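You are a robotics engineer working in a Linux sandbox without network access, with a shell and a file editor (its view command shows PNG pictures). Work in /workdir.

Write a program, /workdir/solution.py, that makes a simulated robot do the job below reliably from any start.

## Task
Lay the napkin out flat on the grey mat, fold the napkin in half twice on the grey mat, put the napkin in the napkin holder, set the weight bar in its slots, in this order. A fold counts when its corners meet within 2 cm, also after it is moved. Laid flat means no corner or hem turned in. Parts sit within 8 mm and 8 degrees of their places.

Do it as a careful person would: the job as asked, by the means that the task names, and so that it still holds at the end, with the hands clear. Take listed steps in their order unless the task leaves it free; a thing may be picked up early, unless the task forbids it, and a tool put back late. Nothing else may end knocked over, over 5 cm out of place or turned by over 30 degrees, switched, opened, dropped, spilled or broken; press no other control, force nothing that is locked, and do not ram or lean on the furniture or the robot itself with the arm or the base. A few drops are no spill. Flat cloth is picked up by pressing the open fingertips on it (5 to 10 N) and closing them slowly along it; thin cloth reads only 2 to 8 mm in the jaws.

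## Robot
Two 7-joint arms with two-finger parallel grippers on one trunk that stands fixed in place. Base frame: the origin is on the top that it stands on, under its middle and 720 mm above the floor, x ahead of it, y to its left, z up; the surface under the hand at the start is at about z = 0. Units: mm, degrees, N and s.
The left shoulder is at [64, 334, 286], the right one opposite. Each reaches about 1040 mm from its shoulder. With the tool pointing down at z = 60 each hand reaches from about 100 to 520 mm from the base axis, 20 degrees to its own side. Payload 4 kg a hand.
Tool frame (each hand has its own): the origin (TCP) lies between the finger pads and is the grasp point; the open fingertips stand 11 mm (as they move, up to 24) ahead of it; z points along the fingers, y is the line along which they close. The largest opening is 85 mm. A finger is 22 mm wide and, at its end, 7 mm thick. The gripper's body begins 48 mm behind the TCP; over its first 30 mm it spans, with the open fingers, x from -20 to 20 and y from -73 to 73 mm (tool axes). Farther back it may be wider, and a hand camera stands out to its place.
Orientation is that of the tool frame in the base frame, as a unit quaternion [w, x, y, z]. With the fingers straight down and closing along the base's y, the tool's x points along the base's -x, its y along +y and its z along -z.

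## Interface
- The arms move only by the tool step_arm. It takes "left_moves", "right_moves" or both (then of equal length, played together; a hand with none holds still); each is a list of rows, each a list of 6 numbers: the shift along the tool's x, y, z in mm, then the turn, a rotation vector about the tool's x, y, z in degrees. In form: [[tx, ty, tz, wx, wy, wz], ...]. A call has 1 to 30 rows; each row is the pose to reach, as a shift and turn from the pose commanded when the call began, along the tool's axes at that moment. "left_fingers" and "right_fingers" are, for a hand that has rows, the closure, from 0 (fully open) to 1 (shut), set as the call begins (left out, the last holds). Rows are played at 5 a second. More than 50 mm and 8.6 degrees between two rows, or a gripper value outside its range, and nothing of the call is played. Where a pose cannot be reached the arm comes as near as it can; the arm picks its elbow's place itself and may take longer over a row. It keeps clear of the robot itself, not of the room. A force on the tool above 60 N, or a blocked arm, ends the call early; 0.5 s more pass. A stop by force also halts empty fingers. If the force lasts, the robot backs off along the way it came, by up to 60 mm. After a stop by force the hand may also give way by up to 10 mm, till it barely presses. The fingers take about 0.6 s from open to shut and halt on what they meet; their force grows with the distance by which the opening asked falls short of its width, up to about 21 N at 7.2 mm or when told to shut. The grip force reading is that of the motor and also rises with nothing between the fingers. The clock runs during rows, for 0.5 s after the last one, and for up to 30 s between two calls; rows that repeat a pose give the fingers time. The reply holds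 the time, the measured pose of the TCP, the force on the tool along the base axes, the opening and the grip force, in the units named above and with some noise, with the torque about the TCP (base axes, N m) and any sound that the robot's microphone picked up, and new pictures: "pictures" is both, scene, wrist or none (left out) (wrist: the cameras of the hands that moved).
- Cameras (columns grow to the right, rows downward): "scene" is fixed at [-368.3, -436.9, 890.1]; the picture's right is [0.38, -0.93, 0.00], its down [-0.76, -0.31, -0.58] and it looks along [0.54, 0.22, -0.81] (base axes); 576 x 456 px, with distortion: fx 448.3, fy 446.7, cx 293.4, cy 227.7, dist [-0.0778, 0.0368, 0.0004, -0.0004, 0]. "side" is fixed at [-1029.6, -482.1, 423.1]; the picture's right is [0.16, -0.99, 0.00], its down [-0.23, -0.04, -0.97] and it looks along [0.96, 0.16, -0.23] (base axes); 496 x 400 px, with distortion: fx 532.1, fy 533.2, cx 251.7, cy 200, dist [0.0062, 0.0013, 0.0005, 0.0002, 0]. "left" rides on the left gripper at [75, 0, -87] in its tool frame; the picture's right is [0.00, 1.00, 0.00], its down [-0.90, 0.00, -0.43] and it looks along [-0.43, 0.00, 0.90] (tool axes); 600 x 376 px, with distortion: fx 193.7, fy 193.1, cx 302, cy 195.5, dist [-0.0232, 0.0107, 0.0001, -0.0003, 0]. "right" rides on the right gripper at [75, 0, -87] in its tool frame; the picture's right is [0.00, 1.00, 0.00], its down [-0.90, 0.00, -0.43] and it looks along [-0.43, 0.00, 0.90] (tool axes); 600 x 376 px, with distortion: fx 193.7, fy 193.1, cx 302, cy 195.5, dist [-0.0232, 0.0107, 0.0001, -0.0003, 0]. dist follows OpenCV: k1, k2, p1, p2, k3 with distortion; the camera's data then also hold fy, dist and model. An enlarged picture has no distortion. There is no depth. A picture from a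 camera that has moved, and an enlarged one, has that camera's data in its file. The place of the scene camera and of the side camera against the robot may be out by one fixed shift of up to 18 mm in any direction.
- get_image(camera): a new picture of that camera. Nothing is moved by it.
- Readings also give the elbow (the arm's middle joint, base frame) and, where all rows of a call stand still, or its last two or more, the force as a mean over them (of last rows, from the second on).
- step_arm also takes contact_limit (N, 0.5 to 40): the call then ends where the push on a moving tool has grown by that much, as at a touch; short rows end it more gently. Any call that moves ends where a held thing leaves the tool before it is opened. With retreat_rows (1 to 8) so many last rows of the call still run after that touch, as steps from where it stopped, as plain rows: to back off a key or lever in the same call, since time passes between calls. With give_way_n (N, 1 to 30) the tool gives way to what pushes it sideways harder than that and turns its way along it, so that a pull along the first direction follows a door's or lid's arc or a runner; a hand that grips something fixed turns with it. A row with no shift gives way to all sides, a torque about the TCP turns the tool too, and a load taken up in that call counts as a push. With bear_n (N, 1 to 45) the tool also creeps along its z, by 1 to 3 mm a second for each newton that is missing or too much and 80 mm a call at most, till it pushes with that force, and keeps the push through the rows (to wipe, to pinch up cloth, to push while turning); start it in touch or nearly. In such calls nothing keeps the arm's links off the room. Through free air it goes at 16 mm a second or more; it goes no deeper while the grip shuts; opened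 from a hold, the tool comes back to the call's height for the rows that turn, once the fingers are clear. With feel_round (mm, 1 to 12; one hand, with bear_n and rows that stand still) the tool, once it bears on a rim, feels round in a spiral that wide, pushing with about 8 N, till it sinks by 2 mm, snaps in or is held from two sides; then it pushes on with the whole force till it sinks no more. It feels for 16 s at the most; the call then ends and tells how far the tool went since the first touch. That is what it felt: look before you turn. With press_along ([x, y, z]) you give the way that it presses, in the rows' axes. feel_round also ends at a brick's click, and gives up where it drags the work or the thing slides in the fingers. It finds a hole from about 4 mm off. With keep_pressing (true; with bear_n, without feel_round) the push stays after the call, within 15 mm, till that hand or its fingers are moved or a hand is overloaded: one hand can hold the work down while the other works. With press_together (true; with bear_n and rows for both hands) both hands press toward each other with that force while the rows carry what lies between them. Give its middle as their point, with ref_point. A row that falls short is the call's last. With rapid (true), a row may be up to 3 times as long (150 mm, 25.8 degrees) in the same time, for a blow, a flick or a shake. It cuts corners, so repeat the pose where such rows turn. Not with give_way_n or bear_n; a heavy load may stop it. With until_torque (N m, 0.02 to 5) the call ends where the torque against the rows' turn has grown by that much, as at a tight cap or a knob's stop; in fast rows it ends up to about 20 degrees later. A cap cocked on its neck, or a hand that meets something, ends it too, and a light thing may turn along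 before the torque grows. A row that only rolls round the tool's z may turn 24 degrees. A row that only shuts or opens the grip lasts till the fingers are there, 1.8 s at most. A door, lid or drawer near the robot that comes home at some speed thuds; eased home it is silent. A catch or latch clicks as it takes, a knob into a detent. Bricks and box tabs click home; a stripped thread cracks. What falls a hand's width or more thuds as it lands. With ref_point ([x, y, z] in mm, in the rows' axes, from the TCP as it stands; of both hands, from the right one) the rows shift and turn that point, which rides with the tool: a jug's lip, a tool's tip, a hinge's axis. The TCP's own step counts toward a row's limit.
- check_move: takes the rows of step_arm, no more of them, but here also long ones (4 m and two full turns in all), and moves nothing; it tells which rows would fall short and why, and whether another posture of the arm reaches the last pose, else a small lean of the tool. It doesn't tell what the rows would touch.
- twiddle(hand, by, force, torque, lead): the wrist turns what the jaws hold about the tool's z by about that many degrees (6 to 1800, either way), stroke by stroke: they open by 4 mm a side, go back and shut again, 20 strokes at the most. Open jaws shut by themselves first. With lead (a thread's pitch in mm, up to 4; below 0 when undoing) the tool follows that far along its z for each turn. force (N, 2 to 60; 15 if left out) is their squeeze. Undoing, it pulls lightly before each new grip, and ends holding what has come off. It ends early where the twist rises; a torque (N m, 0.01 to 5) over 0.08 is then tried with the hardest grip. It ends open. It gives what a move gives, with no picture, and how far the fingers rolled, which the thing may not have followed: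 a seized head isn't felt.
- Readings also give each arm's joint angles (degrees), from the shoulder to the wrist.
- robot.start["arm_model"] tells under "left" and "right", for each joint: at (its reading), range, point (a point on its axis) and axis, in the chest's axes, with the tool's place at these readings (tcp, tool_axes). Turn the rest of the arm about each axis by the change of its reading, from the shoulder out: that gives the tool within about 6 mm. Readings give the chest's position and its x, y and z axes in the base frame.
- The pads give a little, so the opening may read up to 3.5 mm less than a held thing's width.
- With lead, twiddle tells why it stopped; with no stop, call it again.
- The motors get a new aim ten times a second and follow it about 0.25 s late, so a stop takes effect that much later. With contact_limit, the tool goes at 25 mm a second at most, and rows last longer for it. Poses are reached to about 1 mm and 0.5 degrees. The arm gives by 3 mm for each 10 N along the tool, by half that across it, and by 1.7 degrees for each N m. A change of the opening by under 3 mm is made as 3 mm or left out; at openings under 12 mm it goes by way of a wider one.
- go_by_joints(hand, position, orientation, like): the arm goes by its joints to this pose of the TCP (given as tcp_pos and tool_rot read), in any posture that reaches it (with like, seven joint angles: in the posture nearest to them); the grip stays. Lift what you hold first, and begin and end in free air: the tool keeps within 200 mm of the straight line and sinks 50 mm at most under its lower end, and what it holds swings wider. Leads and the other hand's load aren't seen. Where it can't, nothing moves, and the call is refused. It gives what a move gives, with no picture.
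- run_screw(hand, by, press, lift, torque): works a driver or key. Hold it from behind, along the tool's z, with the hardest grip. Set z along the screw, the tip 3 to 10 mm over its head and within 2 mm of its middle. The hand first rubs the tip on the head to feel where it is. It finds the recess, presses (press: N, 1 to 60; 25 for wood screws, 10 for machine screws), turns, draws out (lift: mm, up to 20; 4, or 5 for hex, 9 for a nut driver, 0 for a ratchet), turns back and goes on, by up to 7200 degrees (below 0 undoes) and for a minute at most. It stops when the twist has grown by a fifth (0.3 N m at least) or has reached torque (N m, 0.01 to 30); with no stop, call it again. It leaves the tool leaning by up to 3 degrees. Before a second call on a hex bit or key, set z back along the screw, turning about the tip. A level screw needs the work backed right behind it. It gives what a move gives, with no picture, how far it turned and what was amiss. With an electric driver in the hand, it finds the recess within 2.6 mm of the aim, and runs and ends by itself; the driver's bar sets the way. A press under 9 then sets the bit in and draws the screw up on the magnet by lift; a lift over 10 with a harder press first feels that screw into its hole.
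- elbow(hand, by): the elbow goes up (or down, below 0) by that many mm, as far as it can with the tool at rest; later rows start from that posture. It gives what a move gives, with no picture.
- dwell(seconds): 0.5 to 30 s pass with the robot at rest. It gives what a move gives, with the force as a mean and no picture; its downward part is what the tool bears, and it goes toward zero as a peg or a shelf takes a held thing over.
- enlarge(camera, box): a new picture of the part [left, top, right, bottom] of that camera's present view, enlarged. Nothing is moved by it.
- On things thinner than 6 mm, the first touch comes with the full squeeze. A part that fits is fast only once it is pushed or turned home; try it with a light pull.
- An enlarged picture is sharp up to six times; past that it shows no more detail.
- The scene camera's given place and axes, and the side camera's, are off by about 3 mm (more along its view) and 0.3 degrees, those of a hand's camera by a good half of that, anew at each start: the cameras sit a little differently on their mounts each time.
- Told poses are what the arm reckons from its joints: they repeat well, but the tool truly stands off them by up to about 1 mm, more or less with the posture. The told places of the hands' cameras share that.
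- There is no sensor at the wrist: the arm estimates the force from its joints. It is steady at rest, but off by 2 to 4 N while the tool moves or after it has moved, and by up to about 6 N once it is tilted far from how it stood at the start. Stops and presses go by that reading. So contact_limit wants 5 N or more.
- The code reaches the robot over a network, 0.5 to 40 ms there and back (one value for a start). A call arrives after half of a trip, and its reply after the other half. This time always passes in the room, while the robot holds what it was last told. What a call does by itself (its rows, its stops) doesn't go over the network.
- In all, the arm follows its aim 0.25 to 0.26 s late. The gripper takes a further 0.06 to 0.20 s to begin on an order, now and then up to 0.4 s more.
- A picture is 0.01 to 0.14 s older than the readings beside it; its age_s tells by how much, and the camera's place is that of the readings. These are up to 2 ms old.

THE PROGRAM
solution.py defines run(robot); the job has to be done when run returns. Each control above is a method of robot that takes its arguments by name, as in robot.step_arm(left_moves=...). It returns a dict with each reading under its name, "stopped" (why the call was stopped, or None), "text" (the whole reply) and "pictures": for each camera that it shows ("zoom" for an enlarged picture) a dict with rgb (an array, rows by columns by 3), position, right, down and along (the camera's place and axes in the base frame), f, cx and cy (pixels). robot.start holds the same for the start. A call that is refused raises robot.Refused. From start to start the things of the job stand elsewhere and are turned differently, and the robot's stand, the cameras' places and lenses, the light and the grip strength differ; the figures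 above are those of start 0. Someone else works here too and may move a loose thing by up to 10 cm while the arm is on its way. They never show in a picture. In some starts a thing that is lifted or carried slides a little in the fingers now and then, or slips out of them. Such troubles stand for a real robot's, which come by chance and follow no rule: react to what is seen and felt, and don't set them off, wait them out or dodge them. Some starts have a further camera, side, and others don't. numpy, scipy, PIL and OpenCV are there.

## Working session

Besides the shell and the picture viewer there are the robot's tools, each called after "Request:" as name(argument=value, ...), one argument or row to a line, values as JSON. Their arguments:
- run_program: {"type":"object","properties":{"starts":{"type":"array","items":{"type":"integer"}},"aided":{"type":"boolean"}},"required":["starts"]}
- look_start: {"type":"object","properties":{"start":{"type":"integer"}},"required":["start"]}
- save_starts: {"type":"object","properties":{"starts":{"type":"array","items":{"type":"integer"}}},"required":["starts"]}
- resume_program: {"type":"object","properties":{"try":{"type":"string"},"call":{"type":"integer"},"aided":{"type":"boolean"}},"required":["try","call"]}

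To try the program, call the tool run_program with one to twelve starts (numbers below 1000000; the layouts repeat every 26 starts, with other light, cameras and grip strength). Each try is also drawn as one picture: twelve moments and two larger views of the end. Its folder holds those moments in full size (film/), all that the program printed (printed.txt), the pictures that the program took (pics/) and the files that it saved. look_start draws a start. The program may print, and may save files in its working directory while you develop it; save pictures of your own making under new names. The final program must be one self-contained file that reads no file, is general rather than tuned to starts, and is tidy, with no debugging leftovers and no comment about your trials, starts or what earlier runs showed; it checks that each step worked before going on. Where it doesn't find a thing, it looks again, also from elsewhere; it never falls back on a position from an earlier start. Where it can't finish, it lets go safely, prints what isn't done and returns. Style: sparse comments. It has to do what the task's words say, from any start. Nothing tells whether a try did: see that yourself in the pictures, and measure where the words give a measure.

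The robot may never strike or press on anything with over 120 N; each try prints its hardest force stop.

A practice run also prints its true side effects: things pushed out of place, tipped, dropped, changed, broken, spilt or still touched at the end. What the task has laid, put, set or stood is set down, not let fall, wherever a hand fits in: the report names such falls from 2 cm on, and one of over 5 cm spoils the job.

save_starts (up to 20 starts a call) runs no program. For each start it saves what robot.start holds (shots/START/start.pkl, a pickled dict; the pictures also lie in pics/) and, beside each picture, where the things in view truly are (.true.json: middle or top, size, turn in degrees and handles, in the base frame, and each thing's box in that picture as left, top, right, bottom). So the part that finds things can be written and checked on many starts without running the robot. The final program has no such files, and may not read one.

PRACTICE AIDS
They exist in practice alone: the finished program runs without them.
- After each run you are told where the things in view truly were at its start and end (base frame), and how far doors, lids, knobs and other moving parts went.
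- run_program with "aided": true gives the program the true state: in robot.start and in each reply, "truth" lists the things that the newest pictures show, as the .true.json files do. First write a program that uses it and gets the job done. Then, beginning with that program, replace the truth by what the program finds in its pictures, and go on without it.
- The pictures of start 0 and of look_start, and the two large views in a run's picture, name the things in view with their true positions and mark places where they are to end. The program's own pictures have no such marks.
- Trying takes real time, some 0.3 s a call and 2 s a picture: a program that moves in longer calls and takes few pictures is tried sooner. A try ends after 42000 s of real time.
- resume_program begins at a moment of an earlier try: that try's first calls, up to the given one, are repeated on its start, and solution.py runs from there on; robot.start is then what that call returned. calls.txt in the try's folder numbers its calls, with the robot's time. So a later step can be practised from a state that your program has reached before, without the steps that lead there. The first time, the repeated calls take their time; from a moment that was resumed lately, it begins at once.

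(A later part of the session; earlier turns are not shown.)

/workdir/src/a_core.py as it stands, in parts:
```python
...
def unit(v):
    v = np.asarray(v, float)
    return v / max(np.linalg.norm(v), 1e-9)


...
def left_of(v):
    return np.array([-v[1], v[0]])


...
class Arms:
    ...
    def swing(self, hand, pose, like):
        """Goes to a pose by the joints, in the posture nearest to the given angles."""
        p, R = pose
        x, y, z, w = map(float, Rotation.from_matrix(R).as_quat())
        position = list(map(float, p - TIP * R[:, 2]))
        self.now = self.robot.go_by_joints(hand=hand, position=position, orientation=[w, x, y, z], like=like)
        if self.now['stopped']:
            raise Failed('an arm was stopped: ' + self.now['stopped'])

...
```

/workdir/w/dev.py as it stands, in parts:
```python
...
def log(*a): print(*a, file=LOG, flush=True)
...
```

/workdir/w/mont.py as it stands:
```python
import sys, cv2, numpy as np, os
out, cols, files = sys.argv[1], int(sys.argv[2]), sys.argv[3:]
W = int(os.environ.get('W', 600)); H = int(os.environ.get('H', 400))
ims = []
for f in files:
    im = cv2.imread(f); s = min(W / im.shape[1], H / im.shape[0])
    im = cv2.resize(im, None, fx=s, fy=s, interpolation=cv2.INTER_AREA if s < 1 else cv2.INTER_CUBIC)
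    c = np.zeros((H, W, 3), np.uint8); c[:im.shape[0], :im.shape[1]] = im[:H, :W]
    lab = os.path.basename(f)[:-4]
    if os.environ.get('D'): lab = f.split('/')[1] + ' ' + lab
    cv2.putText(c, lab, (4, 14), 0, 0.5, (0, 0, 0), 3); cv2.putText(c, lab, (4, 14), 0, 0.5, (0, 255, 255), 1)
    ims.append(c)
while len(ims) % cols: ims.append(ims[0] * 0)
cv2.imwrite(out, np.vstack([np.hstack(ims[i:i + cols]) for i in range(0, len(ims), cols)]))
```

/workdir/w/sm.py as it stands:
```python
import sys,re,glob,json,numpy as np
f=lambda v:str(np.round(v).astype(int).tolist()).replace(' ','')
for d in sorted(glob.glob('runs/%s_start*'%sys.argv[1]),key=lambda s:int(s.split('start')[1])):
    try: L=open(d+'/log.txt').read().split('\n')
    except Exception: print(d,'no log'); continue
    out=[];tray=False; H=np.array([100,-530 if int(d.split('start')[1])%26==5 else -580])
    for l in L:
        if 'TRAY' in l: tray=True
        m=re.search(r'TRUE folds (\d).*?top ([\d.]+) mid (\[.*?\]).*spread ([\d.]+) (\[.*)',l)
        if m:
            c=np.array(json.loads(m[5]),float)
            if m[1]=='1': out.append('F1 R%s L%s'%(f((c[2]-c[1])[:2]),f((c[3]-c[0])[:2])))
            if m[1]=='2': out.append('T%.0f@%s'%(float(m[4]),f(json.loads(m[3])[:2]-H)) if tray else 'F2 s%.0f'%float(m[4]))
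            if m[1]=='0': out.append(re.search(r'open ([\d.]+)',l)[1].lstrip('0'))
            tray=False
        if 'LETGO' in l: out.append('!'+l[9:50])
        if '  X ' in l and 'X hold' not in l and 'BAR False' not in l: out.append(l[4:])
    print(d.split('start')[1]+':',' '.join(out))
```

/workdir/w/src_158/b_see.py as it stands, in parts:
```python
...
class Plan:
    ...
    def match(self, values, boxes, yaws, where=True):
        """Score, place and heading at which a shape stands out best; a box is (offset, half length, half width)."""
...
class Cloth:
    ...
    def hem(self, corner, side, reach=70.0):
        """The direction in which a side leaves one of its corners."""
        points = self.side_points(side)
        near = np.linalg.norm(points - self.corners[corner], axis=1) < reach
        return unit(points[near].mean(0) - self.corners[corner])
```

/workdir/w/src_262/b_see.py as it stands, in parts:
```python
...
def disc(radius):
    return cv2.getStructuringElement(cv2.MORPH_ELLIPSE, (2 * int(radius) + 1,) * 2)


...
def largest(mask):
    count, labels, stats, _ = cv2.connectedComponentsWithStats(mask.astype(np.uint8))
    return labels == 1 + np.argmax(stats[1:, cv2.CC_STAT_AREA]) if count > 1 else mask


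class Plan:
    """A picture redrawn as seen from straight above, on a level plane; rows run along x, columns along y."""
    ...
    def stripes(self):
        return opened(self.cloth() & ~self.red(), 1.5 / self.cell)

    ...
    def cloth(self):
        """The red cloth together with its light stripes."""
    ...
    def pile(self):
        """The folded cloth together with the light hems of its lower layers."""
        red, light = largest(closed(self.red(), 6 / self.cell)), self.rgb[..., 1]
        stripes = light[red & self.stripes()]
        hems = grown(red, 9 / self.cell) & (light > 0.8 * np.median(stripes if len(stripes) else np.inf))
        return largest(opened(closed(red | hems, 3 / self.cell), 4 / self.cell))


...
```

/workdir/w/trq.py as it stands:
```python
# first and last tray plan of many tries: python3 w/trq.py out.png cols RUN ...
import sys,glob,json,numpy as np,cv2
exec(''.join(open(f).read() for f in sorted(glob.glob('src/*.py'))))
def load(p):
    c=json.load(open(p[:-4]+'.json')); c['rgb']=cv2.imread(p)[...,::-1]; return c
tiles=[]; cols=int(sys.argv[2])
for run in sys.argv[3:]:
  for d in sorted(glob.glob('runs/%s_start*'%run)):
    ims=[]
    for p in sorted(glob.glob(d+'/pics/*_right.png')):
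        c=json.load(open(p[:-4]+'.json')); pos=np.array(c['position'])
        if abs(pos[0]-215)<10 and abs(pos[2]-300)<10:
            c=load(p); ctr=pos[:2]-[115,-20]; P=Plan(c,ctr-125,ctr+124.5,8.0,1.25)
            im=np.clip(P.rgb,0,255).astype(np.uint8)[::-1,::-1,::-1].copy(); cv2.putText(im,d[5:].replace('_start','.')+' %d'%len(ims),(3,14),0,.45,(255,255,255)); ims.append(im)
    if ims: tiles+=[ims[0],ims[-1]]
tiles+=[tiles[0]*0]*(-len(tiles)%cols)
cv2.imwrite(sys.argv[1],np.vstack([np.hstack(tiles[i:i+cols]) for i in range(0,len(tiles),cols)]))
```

```bash
cd /workdir && cat > w/dm.py <<'E'
import sys,re,glob,json,numpy as np
for run in sys.argv[1:]:
  for d in sorted(glob.glob('runs/%s_start*'%run)):
    L=open(d+'/log.txt').read().split('\n'); out=[]
    k=[i for i,l in enumerate(L) if re.match(r'put_away:2\d',l)]
    if not k: continue
    for l in L[k[-1]:]:
        if l.startswith(('put_away:2','draw_to')):
            tip=json.loads(re.search(r' r(\[.*?\])',l)[1]); c=re.search(r'\| (\[\[.*?\]\])',l); c=json.loads(c[1])
            out.append('tip%d c%s'%(tip[0],[p[0] for p in c]))
        if 'EDGE' in l: out.append('seen %s'%l.split('[')[2].split()[0])
        if 'TRAY' in l: out.append('turn %s %s'%(re.search(r'turn (\S+)',l)[1],l.split('truth')[1])); break
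    print(d[5:],' '.join(out).replace(', ',','))
E
python3 w/dm.py 264; python3 w/sm.py 264;  python3 w/trq.py w/m0.png 8 264
```

```text
264_start199 tip34 c[195,181,200,197] seen 202.9 tip25 c[187,174,192,189] seen 195.4 tip18 c[179,166,185,182] seen 188.7 turn 0.4  [88.0,-582.0,8.0]
264_start203 tip38 c[200,183,202,204] seen 243.5 tip29 c[191,174,192,194] seen 200.7 tip20 c[181,164,183,185] seen 189.5 turn -0.7  [90.0,-584.0,9.0]
264_start229 tip36 c[198,180,198,198] seen 204.3 tip28 c[190,172,190,190] seen 196. tip24 c[185,168,185,185] seen 191.5 turn -0.1  [93.0,-582.0,9.0]
264_start260 tip37 c[202,175,199,204] seen 201.3 tip29 c[193,167,190,195] seen 195.3 tip26 c[189,163,187,192] seen 192.3 turn 1.1  [95.0,-581.0,9.0]
264_start261 tip34 c[210,184,200,210] seen 234.5 tip26 c[201,175,192,201] seen 191. tip24 c[199,173,190,199] seen 188.7 turn 1.3  [101.0,-582.0,8.0]
264_start270 tip36 c[211,181,204,213] seen 238. tip26 c[203,172,195,204] seen 197.5 tip19 c[195,164,187,197] seen 189.2 turn 0.7  [99.0,-585.0,8.0]
264_start272 tip37 c[203,173,203,209] seen 233.4 tip29 c[194,164,194,200] seen 198.9 tip20 c[187,156,186,192] seen 192.2 turn 2.0  [92.0,-578.0,8.0]
264_start289 tip35 c[206,182,202,207] seen 201.5 tip26 c[198,174,194,199] seen 194. tip22 c[193,169,189,194] seen 188.7 turn 2.0  [96.0,-580.0,8.0]
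264_start290 tip35 c[197,181,198,201] seen 197.7 tip27 c[189,173,190,193] seen 193.2 tip23 c[184,169,185,188] seen 187.2 turn 0.3  [94.0,-585.0,8.0]
264_start291 tip35 c[215,193,215,216] seen 258.9 tip27 c[214,185,214,214] seen 246.9 tip18 c[206,176,206,208] seen 246.9 tip9 c[196,166,196,198] seen 204.9 tip0 c[186,156,186,188] turn 6.8  [77.0,-519.0,10.0]
264_start296 tip37 c[215,188,212,219] seen 251.4 tip28 c[214,180,206,214] seen 222.9 tip19 c[206,171,200,212] seen 199.6 tip10 c[197,161,191,203] seen 191.4 turn 3.8  [97.0,-578.0,8.0]
264_start298 tip37 c[194,186,200,199] seen 241. tip30 c[187,178,192,191] seen 199.7 tip22 c[178,170,184,183] seen 190.7 turn -1.4  [94.0,-584.0,8.0]
199: .54 .54 draw .79 near 1.0 .98 .99 lay 28s [[6,-1],[14,3]] F1 R[10,8] L[-1,7] F2 s19 T19@[-12,-2] T10@[-11,-2]
203: .51 .51 draw .78 near 1.0 .98 .98 lay 9s [[9,-2],[11,0]] F1 R[14,9] L[4,9] F2 s11 T21@[-10,-4] T10@[-8,-5]
229: .51 .51 draw .78 near 1.0 .98 .98 lay 8s [[10,-7],[8,-3]] F1 R[11,8] L[4,6] F2 s14 T18@[-7,-2] T9@[-5,-2]
260: .57 .57 draw .84 near 1.0 .97 .98 lay 8s [[13,-6],[9,-4]] F1 R[10,8] L[0,6] F2 s5 T30@[-5,-1] T11@[-1,-2] T11@[-1,-2]
261: .53 .53 draw .77 near 1.0 .97 .98 lay 8s [[10,-1],[13,2]] F1 R[13,11] L[1,7] F2 s17 T27@[1,-2] T18@[5,-2] T17@[5,-2] T17@[5,-2]
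270: .54 .54 draw .79 near 1.0 .98 .98 lay 9s [[5,-7],[11,-1]] F1 R[12,10] L[5,9] F2 s16 T32@[-1,-5] T16@[3,-5] T14@[3,-5] T14@[4,-5] T14@[4,-5] T12@[5,-6]
272: .53 .53 draw .81 near 1.0 .97 .97 lay 18s [[9,-7],[12,1]] F1 R[13,9] L[2,11] F2 s10 T36@[-8,2] T17@[-5,1] T10@[-3,2] T8@[-2,1]
289: .53 !the weight bar is not in the fingers .53 !the fingers are empty .53 .53 draw .76 near 1.0 .98 .98 lay 8s [[3,-5],[7,0]] F1 R[12,7] L[7,7] F2 s10 T26@[-4,0] T14@[1,-1] T13@[1,-1]
290: .57 .57 draw .81 near 1.0 .98 .98 lay 9s [[13,-3],[15,0]] F1 R[12,8] L[-1,8] F2 s10 T21@[-6,-5] T8@[-1,-7]
291: .56 .56 draw .76 near 1.0 .98 .98 lay 17s [[8,-4],[11,0]] F1 R[11,8] L[5,7] F2 s12 T33@[-23,11] T10@[-18,11]
296: .54 !the fingers are empty .54 .54 draw .72 near 1.0 .98 .98 lay 8s [[7,-6],[9,0]] F1 R[10,8] L[2,10] F2 s20 T43@[-3,2] T20@[5,0] T13@[8,0]
298: .53 .53 draw .78 near 1.0 .98 .98 lay 8s [[13,-3],[13,1]] F1 R[13,11] L[1,8] F2 s16 T20@[-6,-4] T10@[-4,-6]
```

View /workdir/w/m0.png

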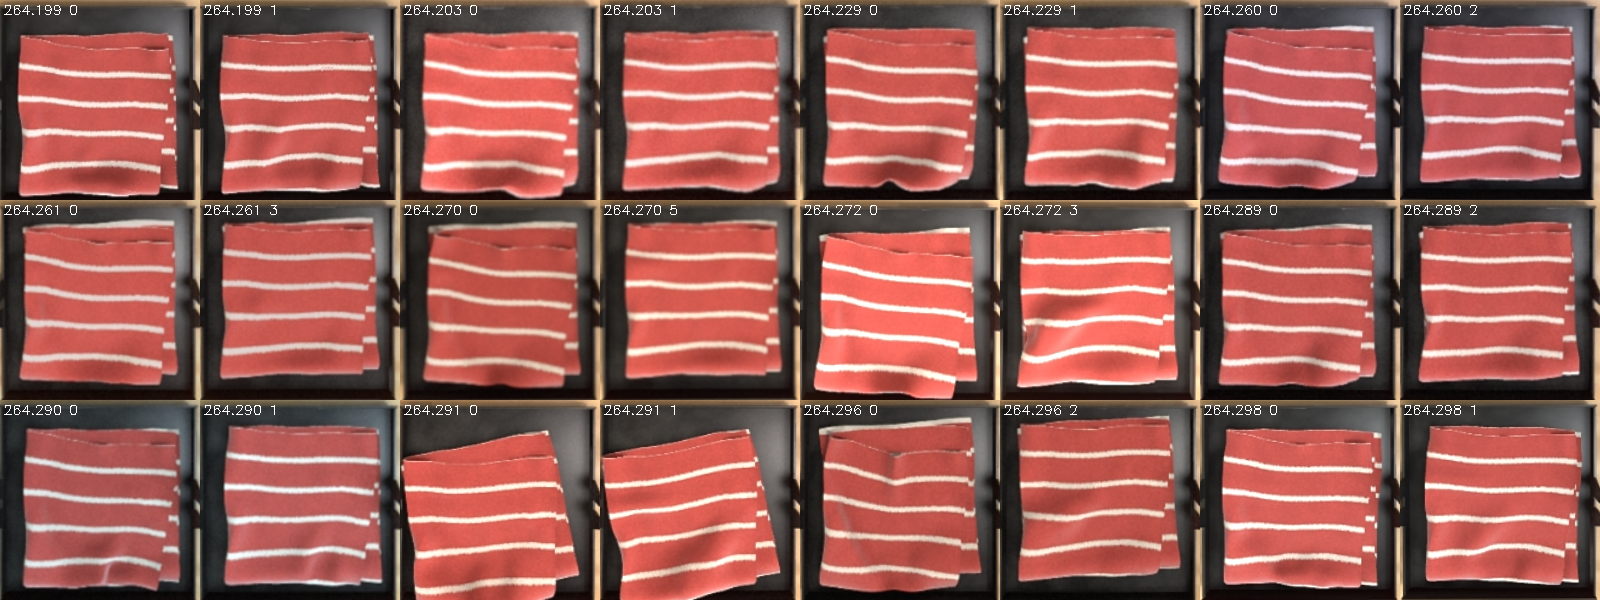

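```bash
cd /workdir && cat > w/dm2.py <<'E'
import sys,glob,json,re,numpy as np,cv2
exec(''.join(open(f).read() for f in sorted(glob.glob('src/*.py'))))
def load(p):
    c=json.load(open(p[:-4]+'.json')); c['rgb']=cv2.imread(p)[...,::-1]; return c
tiles=[]
for run in sys.argv[1:]:
  for d in sorted(glob.glob('runs/%s_start*'%run)):
    ctr=np.array([100,-530 if int(d.split('start')[1])%26==5 else -580]); last=None
    for p in sorted(glob.glob(d+'/pics/*_right.png')):
        pos=np.array(json.load(open(p[:-4]+'.json'))['position'])
        if pos[0]<20 and pos[2]<160: last=p
    P=Plan(load(last),ctr-[40,130],ctr+130,8.0,0.66)
    im=np.clip(P.rgb,0,255).astype(np.uint8); m=P.pile(); im[m&~(cv2.erode(m.astype(np.uint8),disc(1))>0)]=(0,255,0)
    im=im[::-1,::-1,::-1].copy(); cv2.putText(im,d[5:],(3,14),0,.45,(255,255,255)); tiles.append(im)
cols=4; tiles+=[tiles[0]*0]*(-len(tiles)%cols)
cv2.imwrite('w/m0.png',np.vstack([np.hstack(tiles[i:i+cols]) for i in range(0,len(tiles),cols)]))
E
python3 w/dm2.py 264
cat > w/dm3.py <<'E'
import sys,re,glob,json,numpy as np
R=[]
for run in sys.argv[1:]:
  for d in sorted(glob.glob('runs/%s_start*'%run)):
    try: L=open(d+'/log.txt').read().split('\n')
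    except Exception: continue
    k=[i for i,l in enumerate(L) if re.match(r'put_away:[12]\d',l)]
    if len(k)<3: continue
    def S(l): return np.array(json.loads(re.search(r' r(\[.*?\])',l)[1])),np.array(json.loads(re.search(r'\| (\[\[.*?\]\])',l)[1])),float(re.findall(r' w([\d.]+)',l)[1])
    t,c,w=S(L[k[-2]]); rel=[l for l in L[k[-1]:] if l.startswith('put_away:1 ')][0]; t2,c2,_=S(rel)
    T=[json.loads(l.split('truth')[1]) for l in L[k[-1]:] if 'TRAY' in l]
    R.append((c[0,1]-t[1],c[1,1]-t[1],c[0,0]-t[0],w,c2[0,0]-t2[0],c2[1,0]-t2[0],T[0][0]-t2[0],T[-1][0]-t2[0]))
R=np.array(R); print(len(R)); print(R.mean(0).round(1),R.std(0).round(1))
for cols in ([0],[0,2],[0,1,2],[0,1,2,3],[4],[4,5]):
    A=np.c_[R[:,cols],np.ones(len(R))]; b=np.linalg.lstsq(A,R[:,-1],rcond=None)[0]; print(cols,b.round(2),(R[:,-1]-A@b).std().round(1))
E
python3 w/dm3.py 240 258 264
```

```text
35
[169.3 151.9  74.3   4.3 166.3 144.6  73.3  78.4] [7.3 4.5 7.4 3.5 7.5 5.3 3.5 5. ]
[0] [ 0.36 16.9 ] 4.2
[0, 2] [  0.45   0.2  -12.9 ] 4.0
[0, 1, 2] [ 0.6  -0.46  0.07 41.8 ] 3.8
[0, 1, 2, 3] [ 6.900e-01  4.000e-02  2.200e-01 -9.300e-01 -5.583e+01] 3.0
[4] [ 0.48 -2.02] 3.4
[4, 5] [ 0.47  0.03 -4.28] 3.4
```

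View /workdir/w/m0.png

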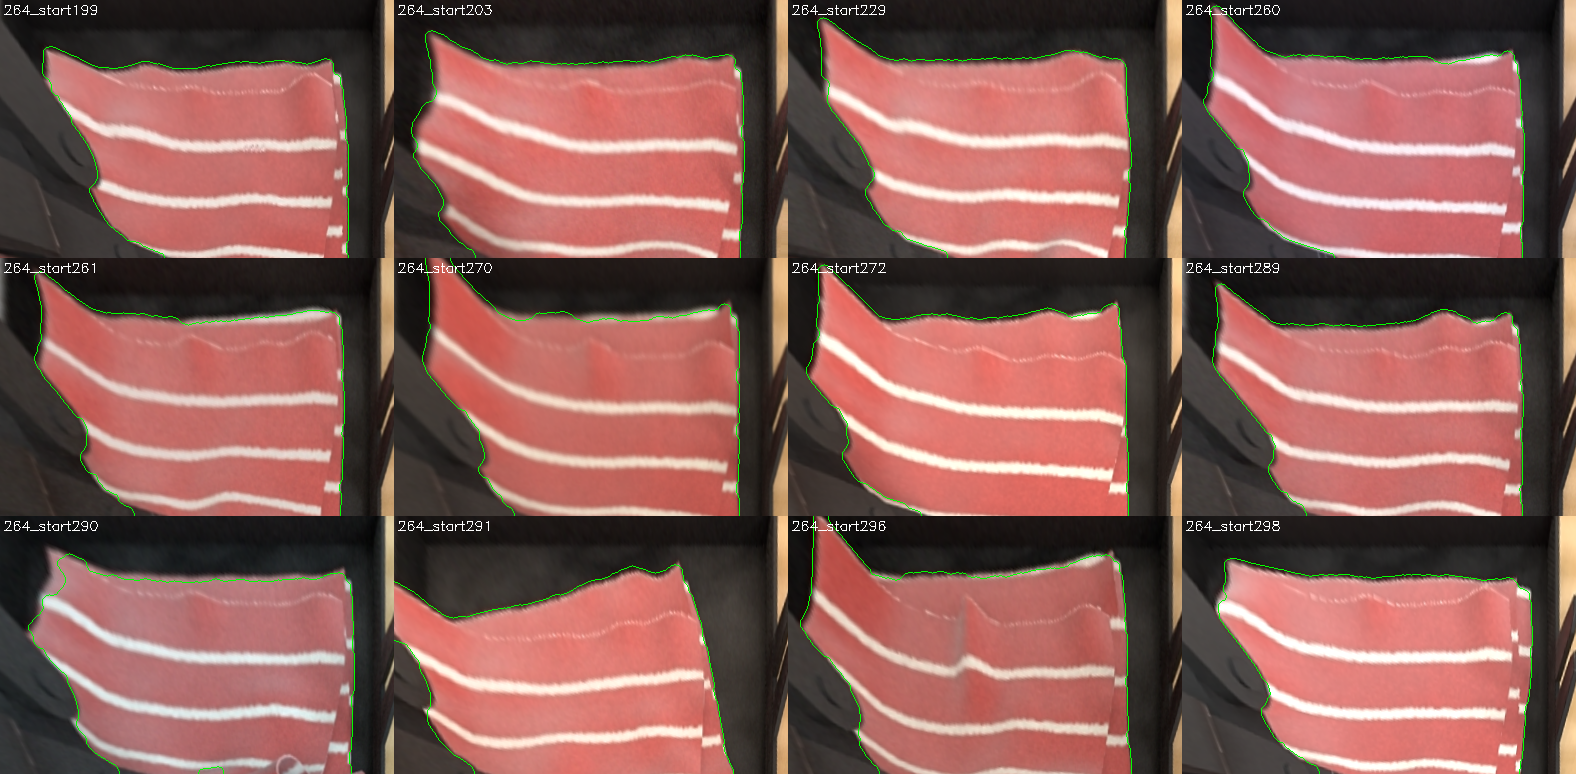

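```bash
cd /workdir && d=runs/264_start291; grep -n "put_away\|draw_to\|settle\|pinch" $d/log.txt | tail -16 | cut -c1-220 | sed 's/l\[380[^r]*//'; python3 - <<'E'
import glob,json,numpy as np
o=[]
for p in sorted(glob.glob('/workdir/runs/264_start291/pics/*_right.png'))[-9:]:
    print(p[-14:],np.round(json.load(open(p[:-4]+'.json'))['position']))
E
D=1 W=480 H=300 python3 w/mont.py w/m0.png 3 $(ls $d/pics/*_right.png | tail -9 | head -6)
```

```text
171:put_away:12      t238.9 r471 r[380,-399,200] F[-2,0,0] w0.0 | [[393,66,1],[401,66,5],[398,76,4],[400,67,2]] 0.27 21.0
177:pinch:1          t246.5 r480 r[306,-98,2] F[0,-4,8] w10.9 | [[393,66,1],[400,57,6],[399,73,5],[400,68,2]] 0.27 24.0
179:settle:1         t248.0 r485 r[306,-97,3] F[1,1,0] w23.8 | [[393,66,1],[400,57,5],[399,73,5],[400,68,2]] 0.27 23.0
180:settle:1         t250.0 r492 r[305,-98,2] F[1,0,0] w10.9 | [[393,66,1],[400,56,6],[399,73,6],[400,68,2]] 0.27 24.0
181:settle:1         t251.1 r495 r[306,-98,3] F[1,1,4] w31.7 | [[393,66,1],[400,57,5],[399,73,5],[400,68,2]] 0.27 23.0
182:settle:1         t252.2 r497 r[306,-98,2] F[2,1,0] w10.6 | [[393,66,1],[400,56,6],[399,73,6],[400,68,2]] 0.27 25.0
183:settle:1         t253.3 r500 r[306,-97,2] F[2,2,2] w40.3 | [[393,66,1],[401,57,5],[399,73,5],[400,68,2]] 0.27 23.0
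184:settle:1         t254.8 r503 r[305,-98,2] F[0,0,2] w10.6 | [[393,66,1],[401,56,6],[399,73,6],[400,68,2]] 0.27 25.0
185:put_away:21      t259.6 r521 r[400,-594,28] F[0,2,0] w10.6 | [[466,-416,1],[476,-436,7],[470,-413,8],[472,-413,1]] 0.26 44.0
186:put_away:25      t265.2 r549 r[35,-526,29] F[2,0,0] w5.6 | [[215,-585,22],[193,-597,8],[215,-587,27],[216,-591,27]] 0.26 45.0
188:draw_to_mid:1    t265.9 r554 r[27,-525,29] F[2,0,-1] w5.6 | [[214,-586,5],[185,-598,9],[214,-587,13],[214,-592,12]] 0.26 45.0
190:draw_to_mid:1    t266.7 r559 r[18,-526,30] F[1,1,-1] w5.6 | [[206,-585,5],[176,-597,9],[206,-587,12],[208,-591,5]] 0.26 46.0
192:draw_to_mid:1    t267.5 r564 r[9,-525,31] F[1,0,-2] w5.6 | [[196,-585,5],[166,-597,9],[196,-587,12],[198,-591,5]] 0.26 47.0
194:draw_to_mid:1    t268.2 r569 r[0,-526,35] F[0,0,-2] w5.6 | [[186,-586,5],[156,-598,9],[186,-588,12],[188,-592,5]] 0.26 51.0
195:put_away:1       t269.3 r573 r[0,-525,34] F[0,0,-2] w38.3 | [[186,-586,5],[156,-598,9],[186,-588,12],[188,-592,5]] 0.26 44.0
197:put_away:3       t271.6 r574 r[59,-626,150] F[0,0,0] w38.3 | [[186,-586,5],[156,-598,9],[186,-588,12],[188,-592,5]] 0.26 44.0
/170_right.png [ 477. -638.  129.]
/171_right.png [ -14. -606.  125.]
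/173_right.png [ -22. -606.  124.]
/174_right.png [ -31. -607.  125.]
/175_right.png [ -40. -606.  127.]
/176_right.png [ -49. -606.  131.]
/180_right.png [ 216. -554.  301.]
/181_right.png [  84. -650.  176.]
/190_right.png [ 215. -553.  300.]
```

View /workdir/w/m0.png

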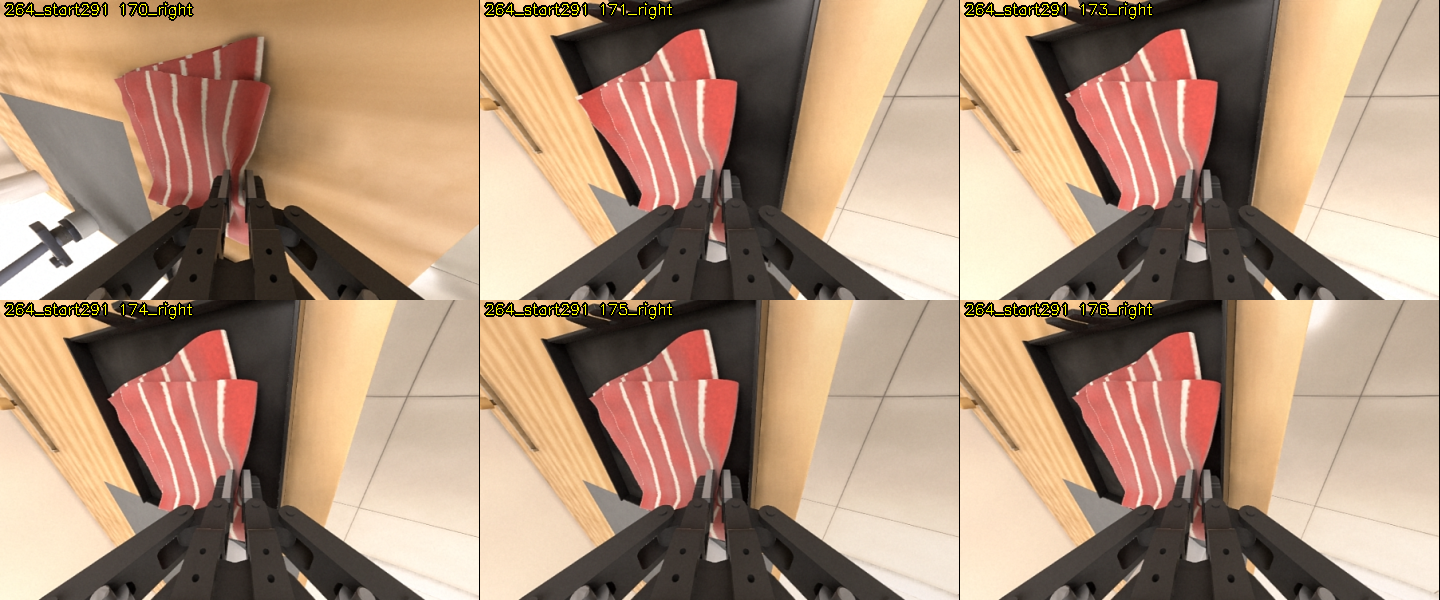

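```bash
cd /workdir && cat > w/dm4.py <<'E'
import sys,re,glob,json,numpy as np,cv2,pickle
exec(''.join(open(f).read() for f in sorted(glob.glob('src/*.py'))))
def load(p):
    c=json.load(open(p[:-4]+'.json')); c['rgb']=cv2.imread(p)[...,::-1]; return c
R=[]
for run in sys.argv[1:]:
  for d in sorted(glob.glob('runs/%s_start*'%run)):
    try: L=open(d+'/log.txt').read().split('\n')
    except Exception: continue
    k=[i for i,l in enumerate(L) if re.match(r'put_away:[12]\d',l)]
    if len(k)<3: continue
    def S(l): return np.array(json.loads(re.search(r' r(\[.*?\])',l)[1])),np.array(json.loads(re.search(r'\| (\[\[.*?\]\])',l)[1])),float(re.findall(r' w([\d.]+)',l)[1])
    try:
        t,c,w=S(L[k[-2]]); rel=[l for l in L[k[-1]:] if l.startswith('put_away:1 ')][0]; t2,c2,_=S(rel)
    except Exception as e: print(d,e); continue
    T=[json.loads(l.split('truth')[1]) for l in L[k[-1]:] if 'TRAY' in l]
    turn=[float(re.search(r'turn (\S+)',l)[1]) for l in L[k[-1]:] if 'TRAY' in l]
    pic=None
    for p in sorted(glob.glob(d+'/pics/*_right.png')):
        pos=np.array(json.load(open(p[:-4]+'.json'))['position'])
        if abs(np.linalg.norm(pos-t)-134)<5 and 115<pos[2]<140 and pos[1]<t[1] and pos[0]>t[0]+50: pic=p
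    if not pic or not T: print(d,'no pic'); continue
    P=load(pic); back=-unit(np.array(P['right'])[:2])
    a,b=np.meshgrid(np.arange(-40,220.),np.arange(-130,130.),indexing='ij')
    xy=t[:2]+a[...,None]*back+b[...,None]*left_of(back)
    plan=Plan(P,t[:2]+140*back-190,t[:2]+140*back+190,6.0,0.75,fingers=True); m=largest(plan.cloth()); st=plan.stripes()
    ij=((xy-plan.low)/plan.cell).astype(np.float32)
    g=lambda x:cv2.remap(x.astype(np.float32),ij[...,1],ij[...,0],cv2.INTER_LINEAR)
    R.append(dict(d=d[5:],rgb=g(plan.rgb),m=g(m)>.5,st=g(st)>.5,w=w,x=T[-1][0]-t2[0],y=T[-1][1]-t2[1],x0=T[0][0]-t2[0],turn=turn[-1],c=c[:,:2]-t[:2],t2=t2))
pickle.dump(R,open('w/dm4.pkl','wb')); print(len(R))
R.sort(key=lambda r:r['x']); tiles=[]
for r in R[:12]+R[-12:]:
    im=np.clip(r['rgb'],0,255).astype(np.uint8); m=r['m']; im[m&~(cv2.erode(m.astype(np.uint8),disc(1))>0)]=(0,255,0); im[40::50,::6]=(0,0,255)
    im=im[::-1,::-1,::-1].copy(); cv2.putText(im,'%s x%d y%d w%.0f t%.0f'%(r['d'].replace('_start','.'),r['x'],r['y'],r['w'],r['turn']),(3,14),0,.45,(0,0,0)); tiles.append(im)
cols=6
cv2.imwrite('w/m0.png',np.vstack([np.hstack(tiles[i:i+cols]) for i in range(0,len(tiles),cols)]))
E
python3 w/dm4.py 185 191 209 216 224 240 258 264
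```

```text
runs/185_start112 no pic
runs/185_start113 no pic
runs/185_start114 no pic
runs/185_start115 no pic
runs/185_start116 no pic
runs/185_start117 no pic
runs/185_start118 no pic
runs/185_start119 no pic
runs/185_start120 no pic
runs/185_start121 no pic
runs/185_start122 no pic
runs/185_start123 no pic
83
```

View /workdir/w/m0.png

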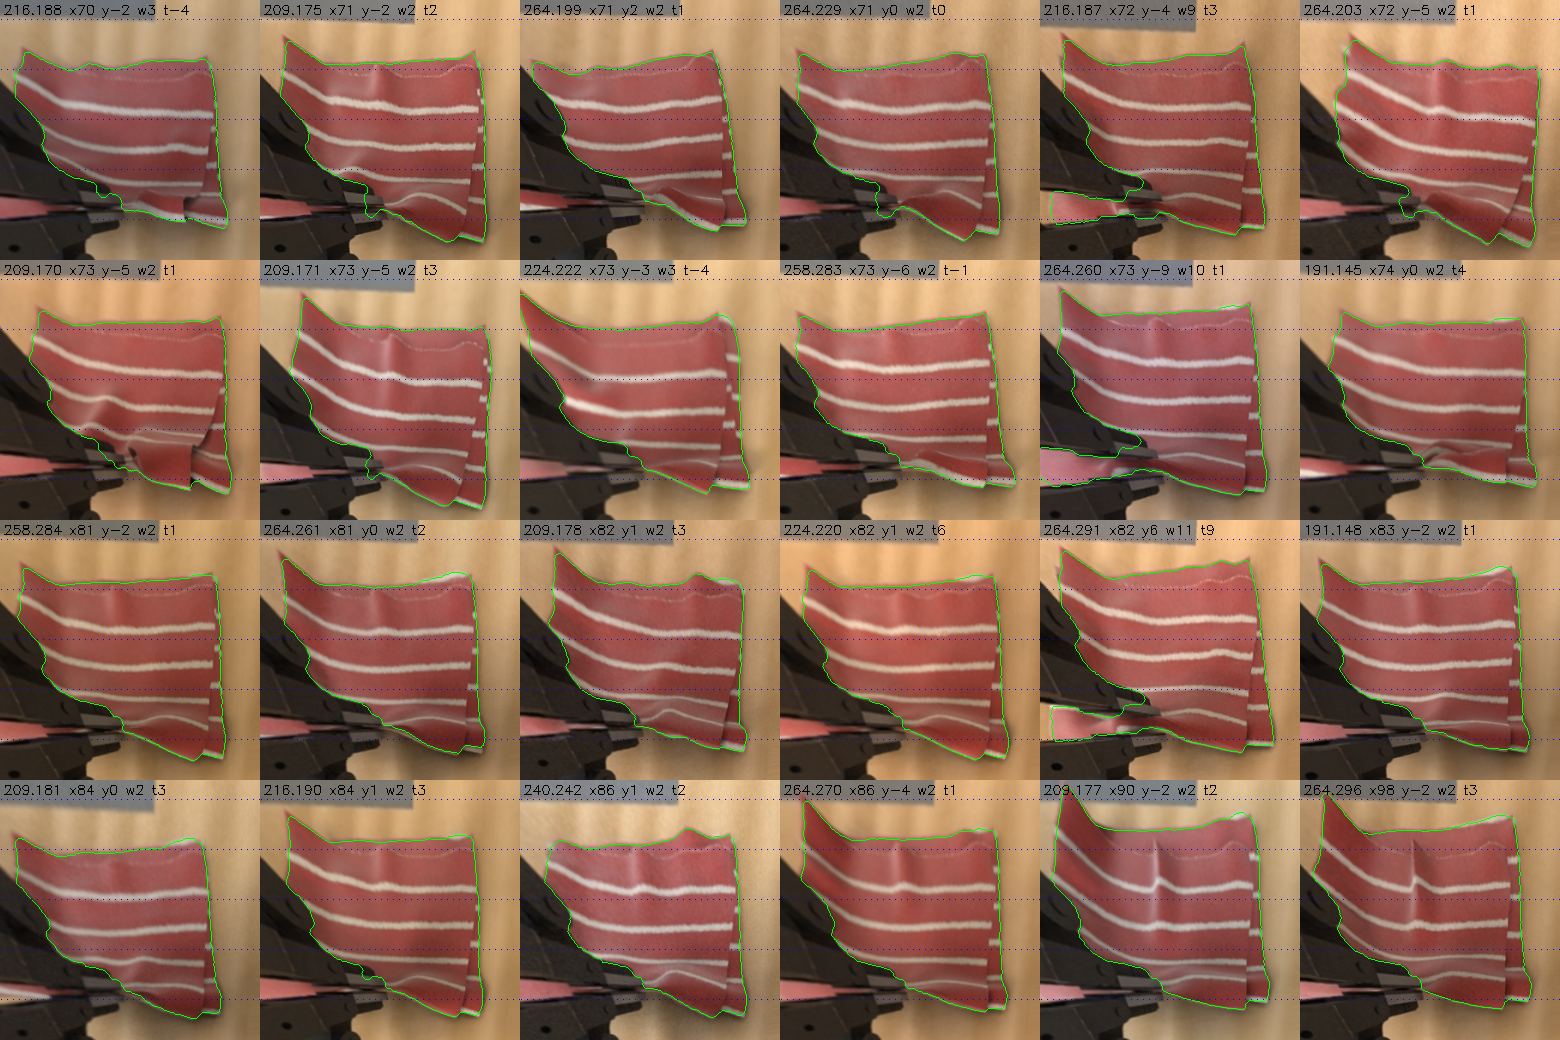

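```bash
cd /workdir && cat > w/dm5.py <<'E'
import pickle,numpy as np,itertools
R=pickle.load(open('w/dm4.pkl','rb'))
a=np.arange(-40,220.); b=np.arange(-130,130.)
F={}
def add(k,v): F.setdefault(k,[]).append(v)
for r in R:
    m=r['m']; hem=np.array([a[m[:,j]].max() if m[:,j].any() else np.nan for j in range(260)])
    for lo,hi in ((-40,40),(-60,20),(-20,40),(-70,-30),(0,40),(-60,40)): add('h%d_%d'%(lo,hi),np.nanmedian(hem[(b>=lo)&(b<=hi)]))
    A=np.broadcast_to(a[:,None],m.shape); B=np.broadcast_to(b,m.shape)
    add('area',(m&(A>100)&(np.abs(B+10)<50)).sum()/99+100)
    add('p98',np.percentile(A[m&(np.abs(B+10)<50)],97))
    add('wed',float(r['w']>5.5))
    s=r['st']&(A>90)&(A<135)&(np.abs(B+30)<20); add('st',np.median(A[s]))
    band=B[m&(np.abs(A-140)<15)]; add('dr',np.percentile(band,(2,98)).mean())
    add('front',np.percentile(A[m&(B<-50)],1))
    add('right',np.percentile(B[m&(A<40)],1)); add('right2',np.percentile(B[m&(np.abs(A-140)<15)],1))
F={k:np.array(v) for k,v in F.items()}
for tgt in 'x','y','turn':
    Y=np.array([r[tgt] for r in R]); keep=np.array([not r['d'].startswith('216') or tgt=='x' for r in R]); print(tgt,Y[keep].mean().round(1),Y[keep].std().round(2))
    for n in (1,2,3):
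        res=[]
        for cols in itertools.combinations(F,n):
            A=np.c_[np.array([F[c] for c in cols]).T,np.ones(len(R))][keep]; k=np.linalg.lstsq(A,Y[keep],rcond=None)[0]; e=Y[keep]-A@k; res.append((e.std().round(2),np.abs(e).max().round(1),cols,k.round(2).tolist()))
        for x in sorted(res)[:3]: print('  ',*x)
print({k:(v.mean().round(1).item(),v.std().round(1).item()) for k,v in F.items()})
E
python3 w/dm5.py
```

```text
x 77.7 4.33
   4.1 17.0 ('h-70_-30',) [0.21, 42.75]
   4.23 19.8 ('wed',) [-2.11, 78.21]
   4.24 18.3 ('area',) [0.16, 52.89]
   3.45 11.3 ('h-70_-30', 'wed') [0.48, -6.46, 1.3]
   3.55 14.9 ('h-60_20', 'h-70_-30') [-0.9, 0.97, 63.02]
   3.57 12.9 ('h-60_20', 'area') [-2.22, 2.43, 46.71]
   3.12 11.3 ('h-60_20', 'h-20_40', 'area') [-2.86, -1.55, 4.57, 50.64]
   3.17 11.5 ('h-60_20', 'h-70_-30', 'area') [-2.28, 0.71, 1.73, 50.57]
   3.21 8.9 ('h-60_40', 'area', 'wed') [-2.31, 2.73, -5.37, 11.36]
y -2.8 3.59
   3.0 12.3 ('wed',) [-4.61, -1.69]
   3.26 11.4 ('h-20_40',) [-0.26, 37.88]
   3.27 11.1 ('h0_40',) [-0.24, 35.1]
   2.93 12.5 ('wed', 'front') [-4.78, -0.09, -2.47]
   2.96 12.8 ('wed', 'right') [-4.42, 0.13, 10.45]
   2.98 11.9 ('h-70_-30', 'wed') [0.07, -5.29, -12.63]
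   2.85 11.4 ('h-40_40', 'p98', 'wed') [-0.98, 0.99, -4.41, -0.55]
   2.85 11.6 ('h-20_40', 'area', 'wed') [-0.78, 0.76, -4.81, -0.92]
   2.86 11.6 ('h-20_40', 'p98', 'wed') [-0.69, 0.7, -4.65, -2.35]
turn 0.7 2.74
   2.53 7.8 ('dr',) [-0.17, 2.45]
   2.59 8.0 ('front',) [-0.12, -0.49]
   2.64 7.9 ('right2',) [-0.13, -10.4]
   2.37 7.9 ('dr', 'front') [-0.17, -0.12, 1.28]
   2.42 7.0 ('front', 'right') [-0.15, -0.23, -23.2]
   2.44 7.1 ('h-70_-30', 'dr') [0.11, -0.2, -14.86]
   2.29 7.2 ('h-70_-30', 'dr', 'front') [0.09, -0.2, -0.11, -13.72]
   2.29 7.9 ('dr', 'front', 'right2') [-0.38, -0.13, 0.26, 25.74]
   2.31 7.1 ('dr', 'front', 'right') [-0.13, -0.14, -0.15, -13.5]
{'h-40_40': (157.5, 5.6), 'h-60_20': (159.4, 5.9), 'h-20_40': (156.8, 5.6), 'h-70_-30': (162.7, 6.5), 'h0_40': (156.3, 5.9), 'h-60_40': (158.5, 5.7), 'area': (158.9, 5.7), 'p98': (154.8, 5.4), 'wed': (0.3, 0.4), 'st': (111.1, 4.9), 'dr': (10.5, 6.3), 'front': (-10.2, 7.3), 'right': (-95.6, 4.0), 'right2': (-85.4, 5.8)}
```

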